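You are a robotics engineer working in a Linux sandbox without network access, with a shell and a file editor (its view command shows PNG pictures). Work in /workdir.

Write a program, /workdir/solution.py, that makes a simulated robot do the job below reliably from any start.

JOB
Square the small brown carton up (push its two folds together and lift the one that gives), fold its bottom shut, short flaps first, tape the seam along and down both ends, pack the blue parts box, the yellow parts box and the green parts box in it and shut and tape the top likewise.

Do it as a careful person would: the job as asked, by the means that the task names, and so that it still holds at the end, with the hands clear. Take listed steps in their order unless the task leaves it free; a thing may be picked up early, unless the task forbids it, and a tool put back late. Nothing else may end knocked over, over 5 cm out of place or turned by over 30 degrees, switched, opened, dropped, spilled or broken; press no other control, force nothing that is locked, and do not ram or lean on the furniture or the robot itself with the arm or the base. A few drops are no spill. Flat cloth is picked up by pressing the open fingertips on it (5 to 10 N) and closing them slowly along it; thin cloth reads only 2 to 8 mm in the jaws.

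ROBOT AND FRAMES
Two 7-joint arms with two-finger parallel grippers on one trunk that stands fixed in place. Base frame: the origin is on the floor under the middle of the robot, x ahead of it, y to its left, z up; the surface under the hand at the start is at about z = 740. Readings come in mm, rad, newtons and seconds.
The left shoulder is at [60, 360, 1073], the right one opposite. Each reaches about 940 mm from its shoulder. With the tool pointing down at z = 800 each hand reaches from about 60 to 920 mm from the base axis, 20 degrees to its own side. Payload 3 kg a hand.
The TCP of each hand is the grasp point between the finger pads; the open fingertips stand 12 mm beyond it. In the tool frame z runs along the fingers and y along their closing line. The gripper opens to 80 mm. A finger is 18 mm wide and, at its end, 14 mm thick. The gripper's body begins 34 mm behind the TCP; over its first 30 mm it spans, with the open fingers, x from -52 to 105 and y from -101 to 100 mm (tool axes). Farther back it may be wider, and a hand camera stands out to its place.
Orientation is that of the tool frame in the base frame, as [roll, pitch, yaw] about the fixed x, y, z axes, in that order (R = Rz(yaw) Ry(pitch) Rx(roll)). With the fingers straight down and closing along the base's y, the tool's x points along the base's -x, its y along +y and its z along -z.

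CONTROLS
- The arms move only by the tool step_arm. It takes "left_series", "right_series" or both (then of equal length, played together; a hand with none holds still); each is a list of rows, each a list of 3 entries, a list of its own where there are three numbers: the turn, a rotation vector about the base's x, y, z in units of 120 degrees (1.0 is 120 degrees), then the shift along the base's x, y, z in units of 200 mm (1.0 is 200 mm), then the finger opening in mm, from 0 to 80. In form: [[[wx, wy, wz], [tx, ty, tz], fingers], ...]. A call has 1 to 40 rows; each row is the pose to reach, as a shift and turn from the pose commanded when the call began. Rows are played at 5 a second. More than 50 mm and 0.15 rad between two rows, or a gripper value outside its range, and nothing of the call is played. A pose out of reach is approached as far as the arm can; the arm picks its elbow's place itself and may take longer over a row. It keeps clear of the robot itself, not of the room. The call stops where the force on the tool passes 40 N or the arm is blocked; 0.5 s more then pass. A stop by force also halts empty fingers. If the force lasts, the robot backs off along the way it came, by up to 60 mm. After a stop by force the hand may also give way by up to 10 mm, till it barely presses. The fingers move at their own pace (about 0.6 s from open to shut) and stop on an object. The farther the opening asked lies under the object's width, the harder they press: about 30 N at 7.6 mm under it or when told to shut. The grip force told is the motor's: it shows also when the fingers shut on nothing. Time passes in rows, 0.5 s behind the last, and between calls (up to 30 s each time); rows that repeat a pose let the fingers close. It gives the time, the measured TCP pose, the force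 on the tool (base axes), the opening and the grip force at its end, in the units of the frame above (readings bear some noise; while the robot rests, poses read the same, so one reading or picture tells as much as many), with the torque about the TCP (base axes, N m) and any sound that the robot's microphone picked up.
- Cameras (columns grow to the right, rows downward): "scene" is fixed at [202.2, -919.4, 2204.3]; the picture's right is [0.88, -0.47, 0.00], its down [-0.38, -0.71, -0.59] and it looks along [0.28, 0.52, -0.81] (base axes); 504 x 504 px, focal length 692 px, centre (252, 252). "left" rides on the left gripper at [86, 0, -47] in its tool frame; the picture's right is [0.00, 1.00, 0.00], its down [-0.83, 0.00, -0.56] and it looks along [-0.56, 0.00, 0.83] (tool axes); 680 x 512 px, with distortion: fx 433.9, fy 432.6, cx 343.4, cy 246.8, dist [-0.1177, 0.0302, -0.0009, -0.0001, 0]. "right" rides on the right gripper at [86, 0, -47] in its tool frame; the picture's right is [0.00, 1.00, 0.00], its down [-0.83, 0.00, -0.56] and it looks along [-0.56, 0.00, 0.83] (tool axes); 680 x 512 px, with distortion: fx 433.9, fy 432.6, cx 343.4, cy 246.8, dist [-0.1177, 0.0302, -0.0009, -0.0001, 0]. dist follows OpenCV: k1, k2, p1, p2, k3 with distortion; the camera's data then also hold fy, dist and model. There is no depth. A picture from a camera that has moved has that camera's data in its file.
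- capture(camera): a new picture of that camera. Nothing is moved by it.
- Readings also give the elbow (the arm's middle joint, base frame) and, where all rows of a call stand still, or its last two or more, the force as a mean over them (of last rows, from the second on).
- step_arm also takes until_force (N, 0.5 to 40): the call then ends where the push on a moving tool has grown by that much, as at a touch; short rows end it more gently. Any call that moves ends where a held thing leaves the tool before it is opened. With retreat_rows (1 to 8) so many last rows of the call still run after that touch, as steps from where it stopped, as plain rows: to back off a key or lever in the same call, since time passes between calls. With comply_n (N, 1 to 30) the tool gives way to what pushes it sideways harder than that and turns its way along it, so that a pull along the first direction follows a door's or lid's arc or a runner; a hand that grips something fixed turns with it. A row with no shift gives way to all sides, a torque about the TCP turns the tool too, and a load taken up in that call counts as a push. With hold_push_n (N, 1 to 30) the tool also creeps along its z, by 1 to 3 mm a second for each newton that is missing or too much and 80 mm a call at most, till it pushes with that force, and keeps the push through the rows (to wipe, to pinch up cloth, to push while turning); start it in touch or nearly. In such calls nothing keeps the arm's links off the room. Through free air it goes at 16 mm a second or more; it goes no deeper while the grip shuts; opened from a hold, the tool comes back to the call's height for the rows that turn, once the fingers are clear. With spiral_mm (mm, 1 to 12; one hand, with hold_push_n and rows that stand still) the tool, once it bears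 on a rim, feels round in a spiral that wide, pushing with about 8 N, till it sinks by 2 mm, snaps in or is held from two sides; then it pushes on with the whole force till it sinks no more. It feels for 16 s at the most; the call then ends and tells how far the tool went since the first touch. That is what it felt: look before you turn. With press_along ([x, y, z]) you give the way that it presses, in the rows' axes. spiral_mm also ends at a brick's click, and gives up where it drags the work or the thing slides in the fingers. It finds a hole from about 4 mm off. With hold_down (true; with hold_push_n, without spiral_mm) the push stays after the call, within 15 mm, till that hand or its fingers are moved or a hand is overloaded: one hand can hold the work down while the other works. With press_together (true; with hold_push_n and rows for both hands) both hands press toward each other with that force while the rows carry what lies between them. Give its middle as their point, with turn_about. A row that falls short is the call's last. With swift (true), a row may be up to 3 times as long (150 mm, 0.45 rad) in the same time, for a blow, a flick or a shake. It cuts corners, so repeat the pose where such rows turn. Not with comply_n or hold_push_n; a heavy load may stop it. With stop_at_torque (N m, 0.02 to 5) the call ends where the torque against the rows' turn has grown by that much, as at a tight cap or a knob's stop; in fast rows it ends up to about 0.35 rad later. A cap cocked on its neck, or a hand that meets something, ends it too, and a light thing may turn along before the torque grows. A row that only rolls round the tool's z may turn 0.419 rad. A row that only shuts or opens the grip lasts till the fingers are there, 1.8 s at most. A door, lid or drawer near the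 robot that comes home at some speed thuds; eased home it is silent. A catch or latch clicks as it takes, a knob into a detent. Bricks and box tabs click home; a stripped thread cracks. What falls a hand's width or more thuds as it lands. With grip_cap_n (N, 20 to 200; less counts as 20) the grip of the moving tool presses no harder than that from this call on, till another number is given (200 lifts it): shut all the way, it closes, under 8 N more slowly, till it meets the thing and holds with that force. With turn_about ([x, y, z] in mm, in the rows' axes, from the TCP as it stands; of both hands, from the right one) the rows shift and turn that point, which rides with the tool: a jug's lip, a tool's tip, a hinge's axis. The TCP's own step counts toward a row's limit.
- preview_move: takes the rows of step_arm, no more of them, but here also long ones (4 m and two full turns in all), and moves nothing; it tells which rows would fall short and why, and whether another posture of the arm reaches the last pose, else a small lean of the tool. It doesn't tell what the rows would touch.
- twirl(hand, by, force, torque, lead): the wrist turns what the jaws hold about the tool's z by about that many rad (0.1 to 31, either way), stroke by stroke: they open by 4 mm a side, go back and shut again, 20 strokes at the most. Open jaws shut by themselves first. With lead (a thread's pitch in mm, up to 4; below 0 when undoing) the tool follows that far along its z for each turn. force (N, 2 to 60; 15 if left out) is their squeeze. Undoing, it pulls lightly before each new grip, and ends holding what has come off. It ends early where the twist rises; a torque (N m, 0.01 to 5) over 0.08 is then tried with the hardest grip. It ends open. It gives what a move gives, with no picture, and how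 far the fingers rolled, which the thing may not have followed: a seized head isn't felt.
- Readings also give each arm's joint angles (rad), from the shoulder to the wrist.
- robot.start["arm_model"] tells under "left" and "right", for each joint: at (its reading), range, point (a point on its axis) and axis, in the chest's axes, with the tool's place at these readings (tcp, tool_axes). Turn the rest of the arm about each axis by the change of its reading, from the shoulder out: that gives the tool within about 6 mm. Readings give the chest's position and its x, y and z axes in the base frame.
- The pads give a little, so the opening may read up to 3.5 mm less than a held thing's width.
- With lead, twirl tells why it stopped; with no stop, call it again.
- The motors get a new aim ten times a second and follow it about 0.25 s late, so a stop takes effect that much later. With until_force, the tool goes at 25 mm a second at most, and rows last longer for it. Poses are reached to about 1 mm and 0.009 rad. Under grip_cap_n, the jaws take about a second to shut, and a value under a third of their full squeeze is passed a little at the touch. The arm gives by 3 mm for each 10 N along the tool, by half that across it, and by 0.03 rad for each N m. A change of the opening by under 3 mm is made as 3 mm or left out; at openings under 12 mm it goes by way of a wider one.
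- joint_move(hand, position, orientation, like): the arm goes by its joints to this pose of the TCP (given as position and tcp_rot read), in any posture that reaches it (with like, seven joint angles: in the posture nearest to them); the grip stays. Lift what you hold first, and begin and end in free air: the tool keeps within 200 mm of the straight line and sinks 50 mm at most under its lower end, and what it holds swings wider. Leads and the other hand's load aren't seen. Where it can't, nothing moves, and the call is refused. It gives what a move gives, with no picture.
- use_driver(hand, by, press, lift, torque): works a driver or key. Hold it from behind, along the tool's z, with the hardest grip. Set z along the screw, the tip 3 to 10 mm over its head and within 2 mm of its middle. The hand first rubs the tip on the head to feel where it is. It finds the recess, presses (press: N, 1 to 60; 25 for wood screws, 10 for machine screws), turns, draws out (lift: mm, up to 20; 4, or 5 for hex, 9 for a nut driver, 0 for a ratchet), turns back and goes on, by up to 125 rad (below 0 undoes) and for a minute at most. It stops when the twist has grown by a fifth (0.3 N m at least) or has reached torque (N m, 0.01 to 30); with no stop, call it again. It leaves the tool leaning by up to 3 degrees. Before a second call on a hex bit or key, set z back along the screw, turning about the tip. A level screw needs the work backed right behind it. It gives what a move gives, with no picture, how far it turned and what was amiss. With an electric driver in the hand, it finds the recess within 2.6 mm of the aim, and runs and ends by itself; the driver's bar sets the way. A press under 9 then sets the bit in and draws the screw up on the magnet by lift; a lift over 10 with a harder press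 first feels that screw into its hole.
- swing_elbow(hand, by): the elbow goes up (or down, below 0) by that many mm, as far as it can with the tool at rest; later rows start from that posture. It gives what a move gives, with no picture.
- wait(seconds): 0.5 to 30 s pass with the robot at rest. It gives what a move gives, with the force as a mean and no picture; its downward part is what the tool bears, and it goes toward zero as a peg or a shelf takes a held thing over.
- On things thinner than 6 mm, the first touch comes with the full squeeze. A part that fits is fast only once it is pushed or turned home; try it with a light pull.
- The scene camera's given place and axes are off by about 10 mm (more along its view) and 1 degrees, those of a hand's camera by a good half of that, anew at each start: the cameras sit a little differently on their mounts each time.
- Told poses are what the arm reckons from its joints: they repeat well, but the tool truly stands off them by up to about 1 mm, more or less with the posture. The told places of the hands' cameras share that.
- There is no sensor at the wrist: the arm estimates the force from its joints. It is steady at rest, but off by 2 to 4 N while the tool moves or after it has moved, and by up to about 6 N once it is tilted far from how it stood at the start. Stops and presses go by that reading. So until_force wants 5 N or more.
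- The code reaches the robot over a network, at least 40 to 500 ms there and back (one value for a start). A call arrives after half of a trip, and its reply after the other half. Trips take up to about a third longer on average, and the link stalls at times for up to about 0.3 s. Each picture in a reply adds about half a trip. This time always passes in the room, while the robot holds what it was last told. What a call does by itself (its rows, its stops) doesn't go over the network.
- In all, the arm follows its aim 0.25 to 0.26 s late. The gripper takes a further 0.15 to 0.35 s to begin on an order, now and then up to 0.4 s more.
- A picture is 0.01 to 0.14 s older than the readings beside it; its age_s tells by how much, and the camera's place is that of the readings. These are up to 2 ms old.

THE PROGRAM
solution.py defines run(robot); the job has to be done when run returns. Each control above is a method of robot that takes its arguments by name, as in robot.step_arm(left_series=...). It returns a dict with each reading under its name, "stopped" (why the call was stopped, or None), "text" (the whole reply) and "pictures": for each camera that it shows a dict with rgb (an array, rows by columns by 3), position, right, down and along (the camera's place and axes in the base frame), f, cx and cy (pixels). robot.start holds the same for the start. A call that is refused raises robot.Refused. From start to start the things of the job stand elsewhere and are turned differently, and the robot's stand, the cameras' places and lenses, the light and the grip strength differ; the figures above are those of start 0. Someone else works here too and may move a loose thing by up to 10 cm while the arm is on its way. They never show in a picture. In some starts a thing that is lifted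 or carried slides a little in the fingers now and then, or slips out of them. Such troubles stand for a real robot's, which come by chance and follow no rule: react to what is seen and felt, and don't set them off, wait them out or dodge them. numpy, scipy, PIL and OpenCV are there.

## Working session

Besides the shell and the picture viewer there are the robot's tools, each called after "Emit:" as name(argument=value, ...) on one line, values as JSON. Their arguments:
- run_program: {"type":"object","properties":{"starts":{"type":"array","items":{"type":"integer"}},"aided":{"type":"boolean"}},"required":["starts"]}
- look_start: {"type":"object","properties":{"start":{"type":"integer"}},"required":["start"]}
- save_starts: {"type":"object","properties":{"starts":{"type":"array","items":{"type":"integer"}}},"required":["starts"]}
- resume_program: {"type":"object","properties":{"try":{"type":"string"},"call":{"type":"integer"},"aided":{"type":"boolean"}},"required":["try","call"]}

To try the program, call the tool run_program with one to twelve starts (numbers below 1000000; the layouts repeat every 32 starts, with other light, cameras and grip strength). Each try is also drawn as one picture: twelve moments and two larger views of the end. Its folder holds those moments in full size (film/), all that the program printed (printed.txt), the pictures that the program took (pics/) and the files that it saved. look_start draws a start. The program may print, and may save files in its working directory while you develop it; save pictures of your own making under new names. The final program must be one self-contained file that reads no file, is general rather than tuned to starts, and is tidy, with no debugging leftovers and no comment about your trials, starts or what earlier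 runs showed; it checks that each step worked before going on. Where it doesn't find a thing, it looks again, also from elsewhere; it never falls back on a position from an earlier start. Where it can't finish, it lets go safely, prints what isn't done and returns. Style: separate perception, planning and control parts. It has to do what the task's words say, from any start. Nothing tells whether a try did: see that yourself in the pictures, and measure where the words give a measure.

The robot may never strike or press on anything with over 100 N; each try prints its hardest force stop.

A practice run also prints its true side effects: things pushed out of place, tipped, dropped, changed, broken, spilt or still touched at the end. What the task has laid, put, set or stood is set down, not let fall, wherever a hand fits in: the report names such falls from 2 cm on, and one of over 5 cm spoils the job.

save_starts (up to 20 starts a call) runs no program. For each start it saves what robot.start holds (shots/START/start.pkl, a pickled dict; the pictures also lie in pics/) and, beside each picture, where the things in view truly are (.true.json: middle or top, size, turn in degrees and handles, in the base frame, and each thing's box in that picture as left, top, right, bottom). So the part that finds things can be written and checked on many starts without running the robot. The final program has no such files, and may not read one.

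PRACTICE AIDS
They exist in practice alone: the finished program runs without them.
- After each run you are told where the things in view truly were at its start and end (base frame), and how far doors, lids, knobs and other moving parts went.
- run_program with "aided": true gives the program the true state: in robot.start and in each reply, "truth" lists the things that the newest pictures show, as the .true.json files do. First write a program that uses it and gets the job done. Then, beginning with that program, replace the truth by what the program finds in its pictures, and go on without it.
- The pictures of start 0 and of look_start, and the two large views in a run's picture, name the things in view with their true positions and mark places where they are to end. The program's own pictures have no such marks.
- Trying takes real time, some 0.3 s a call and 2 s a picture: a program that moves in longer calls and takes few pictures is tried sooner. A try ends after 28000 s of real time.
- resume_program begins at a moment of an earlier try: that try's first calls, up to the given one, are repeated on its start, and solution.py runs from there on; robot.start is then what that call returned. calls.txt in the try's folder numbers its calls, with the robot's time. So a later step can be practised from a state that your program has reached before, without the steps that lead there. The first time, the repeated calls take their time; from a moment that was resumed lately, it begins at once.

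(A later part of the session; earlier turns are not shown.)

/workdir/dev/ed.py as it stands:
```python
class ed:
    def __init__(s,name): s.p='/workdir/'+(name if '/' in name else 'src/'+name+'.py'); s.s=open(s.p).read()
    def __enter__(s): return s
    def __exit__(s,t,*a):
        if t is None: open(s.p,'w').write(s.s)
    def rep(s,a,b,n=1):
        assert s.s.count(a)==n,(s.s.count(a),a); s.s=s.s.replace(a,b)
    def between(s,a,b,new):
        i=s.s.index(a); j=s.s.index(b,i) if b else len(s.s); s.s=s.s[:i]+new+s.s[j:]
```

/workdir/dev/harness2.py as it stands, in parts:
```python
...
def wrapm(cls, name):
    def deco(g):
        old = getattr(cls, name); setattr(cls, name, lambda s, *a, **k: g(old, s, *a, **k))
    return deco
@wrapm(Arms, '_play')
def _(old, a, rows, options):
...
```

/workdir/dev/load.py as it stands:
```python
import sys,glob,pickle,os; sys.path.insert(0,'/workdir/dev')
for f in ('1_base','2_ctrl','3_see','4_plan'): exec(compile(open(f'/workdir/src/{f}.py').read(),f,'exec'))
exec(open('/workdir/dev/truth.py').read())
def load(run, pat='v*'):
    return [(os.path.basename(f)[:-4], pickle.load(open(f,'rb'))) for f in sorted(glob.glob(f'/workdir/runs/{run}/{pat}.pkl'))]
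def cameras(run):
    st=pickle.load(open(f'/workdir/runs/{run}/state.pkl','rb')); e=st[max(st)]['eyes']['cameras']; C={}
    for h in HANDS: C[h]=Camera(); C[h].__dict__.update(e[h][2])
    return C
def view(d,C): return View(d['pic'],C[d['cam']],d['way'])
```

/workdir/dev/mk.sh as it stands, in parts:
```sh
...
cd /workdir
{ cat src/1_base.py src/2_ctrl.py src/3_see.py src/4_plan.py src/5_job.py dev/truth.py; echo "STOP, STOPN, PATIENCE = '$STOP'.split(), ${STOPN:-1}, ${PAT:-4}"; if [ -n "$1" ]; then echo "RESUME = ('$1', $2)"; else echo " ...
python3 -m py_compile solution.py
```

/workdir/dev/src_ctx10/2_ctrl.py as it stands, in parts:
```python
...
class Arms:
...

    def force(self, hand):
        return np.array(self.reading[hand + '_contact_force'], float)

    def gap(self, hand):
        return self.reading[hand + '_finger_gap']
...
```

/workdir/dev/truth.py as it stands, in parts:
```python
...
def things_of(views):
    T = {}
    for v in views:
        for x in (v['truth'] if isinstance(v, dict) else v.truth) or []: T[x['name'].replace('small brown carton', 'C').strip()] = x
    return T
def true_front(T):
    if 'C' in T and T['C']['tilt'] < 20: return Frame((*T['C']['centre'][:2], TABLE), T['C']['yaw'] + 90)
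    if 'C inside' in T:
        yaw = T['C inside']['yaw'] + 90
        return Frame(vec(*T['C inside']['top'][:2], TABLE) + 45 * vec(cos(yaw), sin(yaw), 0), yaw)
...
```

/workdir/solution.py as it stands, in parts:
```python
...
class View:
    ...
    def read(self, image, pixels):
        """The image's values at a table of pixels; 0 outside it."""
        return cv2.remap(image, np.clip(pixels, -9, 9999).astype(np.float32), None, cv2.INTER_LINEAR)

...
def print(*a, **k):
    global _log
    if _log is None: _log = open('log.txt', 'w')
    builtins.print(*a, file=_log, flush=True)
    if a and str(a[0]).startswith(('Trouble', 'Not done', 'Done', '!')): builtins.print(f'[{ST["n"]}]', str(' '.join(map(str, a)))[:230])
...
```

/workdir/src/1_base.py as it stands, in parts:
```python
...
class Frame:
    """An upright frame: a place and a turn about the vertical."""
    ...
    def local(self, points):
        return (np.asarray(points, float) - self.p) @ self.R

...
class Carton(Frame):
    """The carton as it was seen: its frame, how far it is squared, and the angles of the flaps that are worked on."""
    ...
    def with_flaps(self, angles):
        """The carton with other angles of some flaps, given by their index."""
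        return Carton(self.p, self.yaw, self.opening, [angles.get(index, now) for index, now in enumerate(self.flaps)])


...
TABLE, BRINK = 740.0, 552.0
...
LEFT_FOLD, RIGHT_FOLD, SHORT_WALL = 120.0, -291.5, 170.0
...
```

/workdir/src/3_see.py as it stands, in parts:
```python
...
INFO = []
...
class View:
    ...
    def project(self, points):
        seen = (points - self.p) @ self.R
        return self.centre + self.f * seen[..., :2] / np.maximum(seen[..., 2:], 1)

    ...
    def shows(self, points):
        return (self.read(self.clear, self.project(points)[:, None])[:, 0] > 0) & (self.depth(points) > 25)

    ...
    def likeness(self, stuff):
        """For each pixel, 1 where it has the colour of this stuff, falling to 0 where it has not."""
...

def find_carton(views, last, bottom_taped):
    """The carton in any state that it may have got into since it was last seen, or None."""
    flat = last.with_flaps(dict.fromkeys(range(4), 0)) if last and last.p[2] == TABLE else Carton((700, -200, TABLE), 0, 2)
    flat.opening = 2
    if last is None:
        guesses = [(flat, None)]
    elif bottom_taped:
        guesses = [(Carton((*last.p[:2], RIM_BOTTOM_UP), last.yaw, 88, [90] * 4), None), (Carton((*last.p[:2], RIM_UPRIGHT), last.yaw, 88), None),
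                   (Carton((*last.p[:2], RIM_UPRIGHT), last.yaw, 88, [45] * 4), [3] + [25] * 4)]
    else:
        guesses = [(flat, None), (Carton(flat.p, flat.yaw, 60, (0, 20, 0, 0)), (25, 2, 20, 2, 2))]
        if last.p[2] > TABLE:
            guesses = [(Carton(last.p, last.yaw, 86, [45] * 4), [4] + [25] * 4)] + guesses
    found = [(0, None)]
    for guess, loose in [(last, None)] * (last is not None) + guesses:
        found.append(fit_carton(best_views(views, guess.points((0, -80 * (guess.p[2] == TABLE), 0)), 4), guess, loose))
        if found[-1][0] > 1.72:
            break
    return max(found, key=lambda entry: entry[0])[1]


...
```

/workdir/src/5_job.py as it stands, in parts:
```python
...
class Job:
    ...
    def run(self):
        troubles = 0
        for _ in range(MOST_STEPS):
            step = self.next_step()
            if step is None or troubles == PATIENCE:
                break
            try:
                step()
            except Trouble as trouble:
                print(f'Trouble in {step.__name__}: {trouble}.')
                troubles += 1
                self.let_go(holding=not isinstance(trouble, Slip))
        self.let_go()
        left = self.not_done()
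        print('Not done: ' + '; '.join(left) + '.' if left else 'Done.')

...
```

```bash
cd /workdir; grep -H "BAD\|None" runs/074*/log.txt runs/073_start1{46,51}/log.txt | cut -c6-230; echo; grep -h -B3 -A12 "slip at" runs/074_start140/log.txt | cut -c1-200; grep -h "TAPE" runs/074*/log.txt | awk '{print $4,$5,$6,$7,$8,$9}' | tr '\n' ';'
```

```text
074_start129/log.txt:    [34] BOX green None err None  (0.96, 234, 0.72, -0.6) 0.3s ([875.0, 53.0, 760.0], 0)
074_start131/log.txt:    [31] BOX yellow None err None  (0.17, 258, 0.15, 0.3) 0.1s ([816.0, 52.0, 760.0], 0)
074_start131/log.txt:    [33] BOX yellow None err None  (0.0, 235, 0.08, -0.0) 0.4s ([823.0, 53.0, 760.0], 0)
074_start131/log.txt:    [53] BOX yellow None err None  (0.0, 958, 0.22, 0.4) 0.2s ([823.0, 53.0, 760.0], 0)
074_start140/log.txt:    [64] CARTON see_carton [ 627.1 -146.5  740. ] 0.4 op89.1 [ 6.  2.  6. -3.] err[-4.9  2.6 -0.6 -0.5] [ 6.  2.  6. -3.] BAD (8, 0.88, 815, 0.7) (35, 0.91, 766, 0.5) (70, 0.88, 808, 0.73) (70, 0.9, 766, 
074_start140/log.txt:    [233] BOX blue None err None  (0.56, 300, 0.41, -1.5) 0.1s ([645.0, 97.0, 760.0], 0)
074_start140/log.txt:    [235] BOX blue None err None  (0.15, 372, 0.3, 0.0) 0.1s ([655.0, 56.0, 760.0], 0)
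074_start140/log.txt:    [259] BOX blue None err None  (0.21, 1042, 0.38, 1.4) 0.3s ([655.0, 56.0, 760.0], 0)

  [160] lay_tape:1824 | r lag[-0.5 -0.3  1. ] F[ 0.1  0.3 -3.5] g22.1 snap  
    [160] inhand lay_tape red t c[-41.9  17.5   9.1] h[50.1 -0.3 -9.2] tilt 11 g22.1 z1001
  [162] put_gun:1771 | r lag[0. 0. 0.] F[ 0.2 -0.6  2. ] g0.0 thud stopped in row 8 (right hand): the held thing left the tool; 
! slip at [array([ 717., -594.,  846.])] [('put_gun', 1771), ('tape_seam', 1679)] thud
! thud in [('put_gun', 1771), ('tape_seam', 1679)]
Trouble in tape_seam: the held thing has slipped out.
== look_round @168 t=367
    [186] CARTON look_round [ 669.6 -226.4  923. ] 73.5 op87.8 [ 85.  78.  90. 162.] err[-0.5  0.3  0.3  0.1] [ -5. -12.  -0.  72.] (8, 0.98, 2761, 0.76) 2.4s 
    [186] GUN [ 732.5 -629.7  769. ] 10.1 0 err [-1.9 -1.3  0.1] (0, 0.98, 1285) 0.5s 
    [186] BOX blue [632.8 150.4 740. ] 90 40 err [ 1.8 -1.6 -0.1]  (0.77, 1048, 0.98, -1.5) 0.4s 
    [186] BOX yellow [770.3  86.6 740. ] -8 40 err [ 1.3 -2.4 -0.2]  (0.91, 1027, 0.98, -1.5) 0.4s 
    [186] BOX green [776.1 207.8 740. ] 83 40 err [ 1.1 -2.2 -0. ]  (0.9, 937, 0.98, -0.7) 0.2s 
== inspect_tape @189 t=396
    [192] CARTON inspect_tape [ 670.7 -227.3  923. ] 73.5 op86.5 [90. 90. 90. 90.] err[-1.1 -1.   0.3 -1.2] [-0. -0. -0. -0.] (8, 0.99, 1449, 0.77) 1.4s 
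    [192] TAPE 1.00 (23, 90, 96) (23, 39, 89)
    [197] TAPE 1.00 (10, 39, 56)
(23, 94, 98) (23, 24, 90);(10, 37, 48)   ;(10, 72, 103)   ;(23, 93, 97) (23, 2, 88);(10, 54, 77)   ;(10, 75, 89)   ;(23, 88, 98) (23, 28, 91);(10, 35, 49)   ;(10, 90, 100)   ;(23, 90, 96) (23, 13, 89);(10, 48, 77)   ;(10, 68, 91)   ;(23, 92, 97) (23, 39, 91);(10, 28, 42)   ;(10, 82, 105)   ;(23, 93, 97) (23, 7, 89);(10, 38, 70)   ;(10, 74, 88)   ;(23, 91, 100) (23, 30, 89);(10, 38, 51)   ;(10, 79, 104)   ;(23, 91, 97) (23, 13, 89);(10, 54, 72)   ;(10, 77, 88)   ;(23, 90, 97) (23, 30, 88);(10, 35, 47)   ;(10, 73, 104)   ;(23, 90, 96) (23, 9, 86);(10, 55, 73)   ;(10, 72, 87)   ;(23, 90, 96) (23, 39, 89);(10, 39, 56)   ;(10, 93, 101)   ;(23, 91, 98) (23, 18, 90);(10, 62, 79)   ;(10, 71, 84)   ;(23, 91, 99) (23, 29, 92);(10, 45, 59)   ;(10, 90, 105)   ;(23, 91, 98) (23, 19, 90);(10, 64, 79)   ;(10, 79, 91)   ;(23, 92, 98) (23, 27, 90);(10, 33, 61)   ;(10, 92, 104)   ;(23, 92, 97) (23, 9, 89);(10, 44, 66)   ;(10, 75, 92)   ;
```

View /workdir/runs/074_start140/film.png

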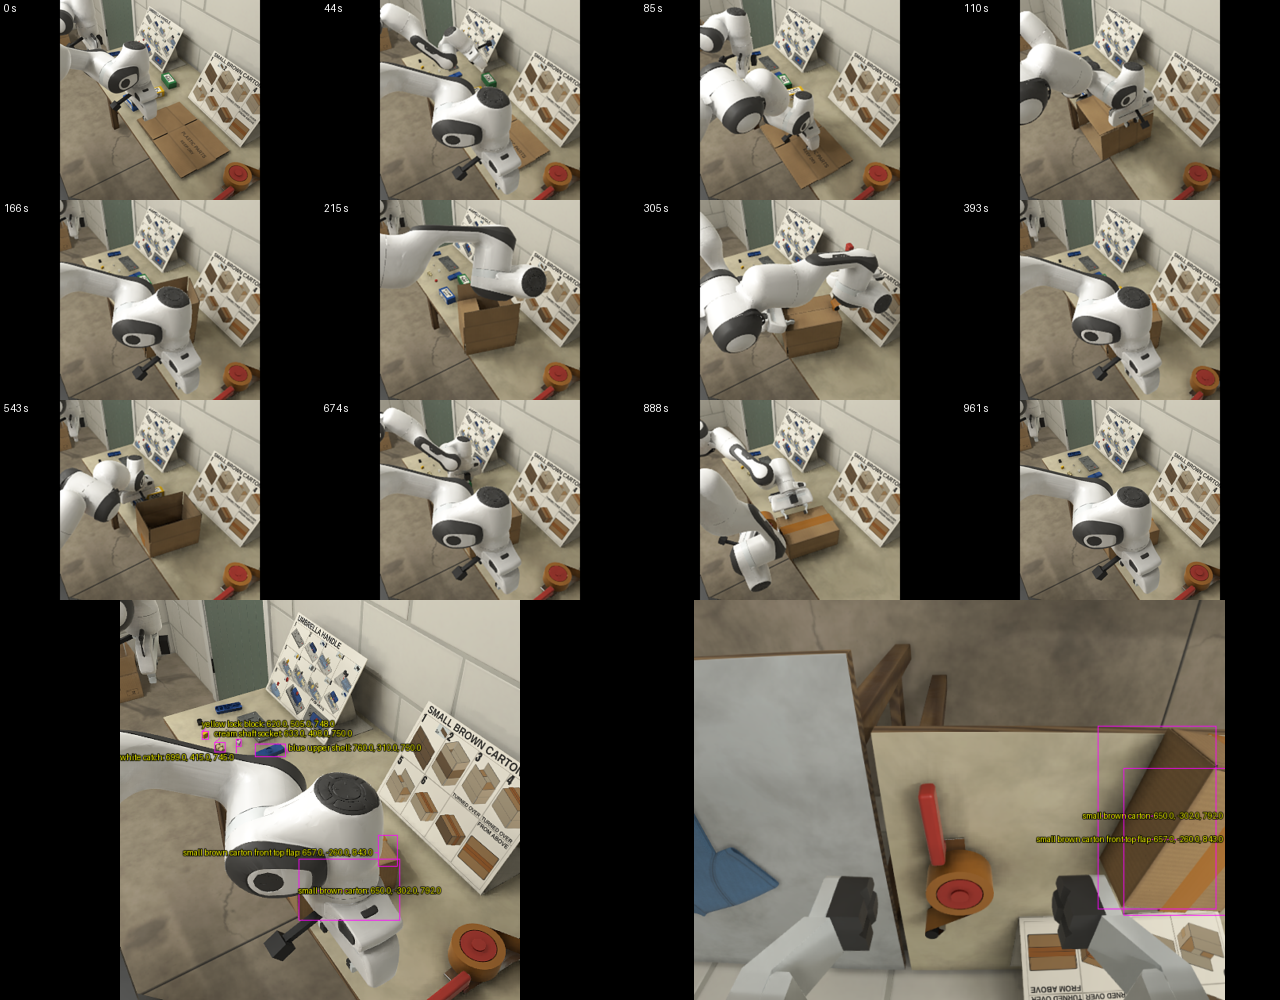

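```bash
cd /workdir; cat runs/06[1-7]*/log.txt runs/07[034]*/log.txt | grep "^Trouble" | cut -c1-90 | sort | uniq -c | sort -rn | head -30; grep -H "! moved" runs/06[1-7]*/log.txt runs/07[034]*/log.txt | grep -v liftbox | cut -c6-120
```

```text
     20 Trouble in tape_seam: the tape does not reach down both ends.
     10 Trouble in tape_seam: the tape does not reach all the way.
      9 Trouble in letting go: a move was halted (right hand out of reach, approached as far as th
      8 Trouble in square_up: there is no way to get the parts boxes within reach.
      7 Trouble in tape_seam: a move was halted (right hand out of reach, approached as far as the
      5 Trouble in pack: there is no way to get the parts boxes within reach.
      4 Trouble in pack: the held thing has slipped out.
      3 Trouble in tape_seam: the held thing has slipped out.
      3 Trouble in look_round: not found: tape gun.
      2 Trouble in tape_seam: a move was halted (stopped in row 35 (right hand): the held thing le
      2 Trouble in square_up: a move was halted (stopped in row 4 (left hand): the held thing left
      2 Trouble in letting go: a move was halted (stopped in row 6 (left hand): the force on the t
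      1 Trouble in tape_seam: a move was halted (stopped in row 5 (right hand): the held thing lef
      1 Trouble in square_up: the yellow parts box is not where it was.
      1 Trouble in square_up: the blue parts box is not where it was.
      1 Trouble in square_up: a move was halted (stopped in row 5 (left hand): the held thing left
      1 Trouble in pack: the parts boxes do not stay where they are put.
      1 Trouble in pack: the green parts box is not in the carton.
      1 Trouble in pack: the blue parts box is not where it was.
      1 Trouble in pack: a move was halted (stopped in row 9 (right hand): the held thing left the
      1 Trouble in pack: a move was halted (stopped in row 7 (right hand): the held thing left the
      1 Trouble in pack: a move was halted (stopped in row 6 (right hand): the held thing left the
      1 Trouble in look_round: not found: green.
      1 Trouble in letting go: a move was halted (stopped in row 4 (right hand): the force on the 
061_start57/log.txt:! moved yellow [655.  31. 760.] -> [617.  67. 760.] tilt 0 in pick
062_start35/log.txt:! moved yellow [731.  41. 760.] -> [767.  88. 760.] tilt 0 in pick
062_start35/log.txt:! moved yellow [767.  88. 760.] -> [786. 113. 760.] tilt 0 in pick
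062_start69/log.txt:! moved blue p [632.  82. 760.] -> [635. 148. 760.] tilt 0 in pick
063_start100/log.txt:! moved yellow [730. 140. 760.] -> [775. 114. 760.] tilt 0 in pick
063_start75/log.txt:! moved green  [656.  30. 760.] -> [681.  98. 760.] tilt 0 in pick
063_start85/log.txt:! moved green  [801. 163. 760.] -> [749. 105. 760.] tilt 0 in dragbox
063_start94/log.txt:! moved yellow [705.  55. 760.] -> [704.  73. 760.] tilt 0 in lookround
067_start107/log.txt:! moved green  [716.  -5. 760.] -> [750.  87. 760.] tilt 0 in pick
067_start110/log.txt:! moved green  [857. -65. 760.] -> [918. -37. 760.] tilt 0 in dragbox
067_start115/log.txt:! moved yellow [730. -60. 760.] -> [ 803. -110.  760.] tilt 0 in pick
070_start123/log.txt:! moved yellow [756.  23. 760.] -> [663.  22. 760.] tilt 0 in pick
070_start123/log.txt:! moved green  [809. 172. 760.] -> [780. 134. 760.] tilt 0 in lookround
070_start72/log.txt:! moved yellow [730.  40. 760.] -> [688.  73. 760.] tilt 0 in pick
070_start77/log.txt:! moved yellow [715.  54. 760.] -> [724.  67. 760.] tilt 0 in lookround
074_start131/log.txt:! moved yellow [731.  41. 760.] -> [816.  52. 760.] tilt 0 in pick
074_start140/log.txt:! moved blue p [631. 152. 760.] -> [645.  97. 760.] tilt 0 in pick
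074_start140/log.txt:! moved blue p [645.  97. 760.] -> [655.  56. 760.] tilt 0 in pick
```

```bash
cd /workdir; cat > dev/final.py <<'E'
# builds the final solution.py from src and reports untidy things
import re, ast, collections, sys
s = ''.join(open(f'/workdir/src/{n}.py').read() for n in ('1_base', '2_ctrl', '3_see', '4_plan', '5_job'))
s = ''.join(l for l in s.splitlines(True) if 'INFO' not in l)
open('/workdir/' + (sys.argv[1] if len(sys.argv) > 1 else 'solution.py'), 'w').write(s)
t = ast.parse(s); used = collections.Counter(); defined = set()
for n in ast.walk(t):
    if isinstance(n, ast.Name): (used.update([n.id]) if isinstance(n.ctx, ast.Load) else defined.add(n.id))
    elif isinstance(n, ast.Attribute): (used.update([n.attr]) if isinstance(n.ctx, ast.Load) else defined.add(n.attr))
    elif isinstance(n, (ast.FunctionDef, ast.ClassDef)): defined.add(n.name)
    elif isinstance(n, ast.arg): defined.add(n.arg)
print('unused', sorted(d for d in defined if not used[d] and d not in ('_', 'run') and not d.startswith('__')))
for f in ast.walk(t):
    if isinstance(f, ast.FunctionDef):
        st = {n.id for n in ast.walk(f) if isinstance(n, ast.Name) and isinstance(n.ctx, ast.Store)} | {a.arg for a in f.args.args}
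        ld = {n.id for n in ast.walk(f) if isinstance(n, ast.Name) and isinstance(n.ctx, ast.Load)}
        if st - ld - {'_', 'self'}: print('unused in', f.name, st - ld - {'_'})
L = s.splitlines(); print(len(L), 'lines;', {k: sum(len(l) > k for l in L) for k in (120, 130, 140)})
E
python3 dev/final.py dev/final_try.py; python3 - <<'E'
import pickle,glob,numpy as np
P=[pickle.load(open(f,'rb')) for f in sorted(glob.glob('/workdir/shots/*/start.pkl'))]
print(len(P), np.array([p['chest position'] for p in P]).min(0), np.array([p['chest position'] for p in P]).max(0))
E
```

```text
unused ['force']
2005 lines; {120: 60, 130: 22, 140: 3}
32 [-2.0000e-01 -2.0000e-01  1.0728e+03] [2.0000e-01 2.0000e-01 1.0732e+03]
```

```bash
cd /workdir; cat > /tmp/e3.py <<'E'
import sys; sys.path.insert(0,'/workdir/dev')
from ed import ed
with ed('2_ctrl') as f:
    f.rep('''    def force(self, hand):
        return np.array(self.reading[hand + '_contact_force'], float)

''', '')
with ed('dev/harness2.py') as f:
    f.rep("@wrapm(Arms, '_play')", "Arms.force = lambda s, hand: np.array(s.reading[hand + '_contact_force'], float)\n@wrapm(Arms, '_play')")
with ed('3_see') as f:
    f.rep('''def find_carton(views, last, bottom_taped):
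    """The carton in any state that it may have got into since it was last seen, or None."""
    flat = last.with_flaps(dict.fromkeys(range(4), 0)) if last and last.p[2] == TABLE else Carton((700, -200, TABLE), 0, 2)
    flat.opening = 2
''', '''def middle_of_card(views):
    """The middle of the part of the table that most views show to have the colour of card."""
    spots = np.array([(x, y, TABLE) for x in range(500, 920, 10) for y in range(-700, 500, 10)], float)
    votes = sum(view.shows(spots) * (view.read(view.likeness('card'), view.project(spots)[:, None])[:, 0] - 0.6) for view in views)
    return np.median(spots[votes >= 0.3 * votes.max()], 0) if votes.max() > 0 else spots.mean(0)


def find_carton(views, last, bottom_taped):
    """The carton in any state that it may have got into since it was last seen, or None."""
    lies = last if last and last.p[2] == TABLE else Frame(middle_of_card(views) - (LEFT_FOLD + RIGHT_FOLD) / 2 * Y, 0)
    flat = Carton(lies.p, lies.yaw, 2)
''')
with ed('5_job') as f:
    f.rep("""            except Trouble as trouble:
                print(f'Trouble in {step""", """            except Exception as trouble:
                print(f'Trouble in {step""")
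E
python3 /tmp/e3.py; cat > dev/test_seed.py <<'E'
exec(open('/workdir/dev/load.py').read())
for run in sys.argv[1:]:
    run=os.path.basename(run); C=cameras(run); D=[d for n,d in load(run,'v0[01]*lookround*')][:12]
    if len(D)<12: continue
    V=[view(d,C) for d in D]; f=true_front(things_of(D)); t=time.time(); c=find_carton(V,None,False)
    print(run, f and f.local(middle_of_card(V)+85.75*Y)[:2], f and c and np.r_[f.local(c.p)[:2],c.yaw-f.yaw], INFO[-1], f'{time.time()-t:.1f}'); INFO.clear()
E
python3 dev/test_seed.py runs/074* runs/070* runs/073_start1{46,51} runs/063* runs/061*
```

```text
074_start128 [ 0.  -4.2] [ 0.3  2.1 -0. ] (8, 0.99, 7098, 0.77) 1.5
074_start129 [11.4 -6.5] [ 0.5 -1.9 -0.4] (8, 1.0, 6328, 0.76) 1.4
074_start131 [13.  -0.6] [ 0.6 -1.4 -0.3] (8, 0.99, 6387, 0.75) 1.4
074_start134 [ 0.  -4.2] [0.7 0.6 0. ] (8, 1.0, 6685, 0.79) 1.4
074_start138 [ 0.  -4.2] [ 0.5 -0.8  0. ] (8, 1.0, 6884, 0.78) 1.4
074_start140 [ 0.  -4.2] [ 0.1 -0.8  0. ] (8, 1.0, 6160, 0.79) 1.4
074_start143 [ 0.  -4.2] [ 0.6 -1.5 -0.1] (8, 1.0, 6807, 0.78) 1.5
074_start145 [-10.5   2.1] [ 0.4 -0.1 -0.1] (8, 0.99, 7164, 0.77) 1.4
070_start103 [ 0.  -4.2] [-0.6  0.1  0. ] (8, 1.0, 6002, 0.74) 1.4
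070_start107 [13.5  1.2] [ 0.8 -1.2 -0.3] (8, 1.0, 6818, 0.74) 1.5
070_start110 [ 0.  -4.2] [ 0.7  0.  -0. ] (8, 1.0, 5635, 0.74) 1.4
070_start115 [ 0.  -4.2] [ 0.6 -0.6 -0.2] (8, 1.0, 5547, 0.71) 1.4
070_start120 [ 0.  -4.2] [1.8 0.1 0. ] (8, 0.98, 6324, 0.72) 1.2
070_start123 [-11.8  -1.9] [ 2.2 -1.5  0.3] (8, 0.98, 6503, 0.76) 1.1
070_start72 [-15.9  -7.4] [ 0.6 -1.1 -0.4] (8, 1.0, 6335, 0.78) 1.5
070_start77 [8.1 3.5] [ 1.2 -0.4 -0.3] (8, 0.98, 6524, 0.73) 1.4
073_start146 [ 0.  -4.2] [ 2.1 -0.7  0.1] (8, 0.99, 5946, 0.75) 1.4
073_start151 [-7.3 -7.1] [-0.   0.1 -0.4] (8, 1.0, 5722, 0.75) 1.3
063_start100 [ 0.  -4.2] [-1.   1.1  0. ] (8, 0.99, 6762, 0.79) 1.4
063_start35 [13.1  0.4] [ 1.5 -0.2 -0.5] (8, 0.99, 6268, 0.73) 1.4
063_start75 [13.5  1.2] [-0.4  0.4 -0.4] (8, 1.0, 6545, 0.75) 1.3
063_start77 [8.1 3.5] [ 1.3 -0.5 -0.3] (8, 0.98, 6573, 0.73) 1.3
063_start85 [-13.5  -3.9] [ 1.  -1.5  0.2] (8, 0.99, 6492, 0.76) 1.4
063_start90 [-8.  -0.1] [-1.5 -0.7  0.4] (8, 0.97, 7049, 0.77) 1.4
063_start94 [-13.1  -0.8] [ 0.3 -1.2 -0.4] (8, 0.97, 6317, 0.75) 1.3
063_start95 [4.1 3.7] [0.3 0.7 0.4] (8, 0.99, 6072, 0.74) 1.3
061_start35 [  11.6 -110.1] [ 1.4 -0.2 -0.5] (35, 0.98, 5596, 0.75) 2.8
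061_start41 [12.9 -6.8] [-0.4 -0.2  0.1] (8, 0.99, 5761, 0.73) 1.3
061_start51 [ 0.  -4.2] [ 0.   1.6 -0. ] (8, 1.0, 5649, 0.73) 1.4
061_start57 [ 4.9 -4.3] [-0.1 -0.8  0.2] (8, 1.0, 5757, 0.72) 1.3
```

```bash
cd /workdir; python3 dev/final.py; grep -c "truth\|pickle\|open(" solution.py
```

```text
unused []
2009 lines; {120: 60, 130: 23, 140: 3}
0
```

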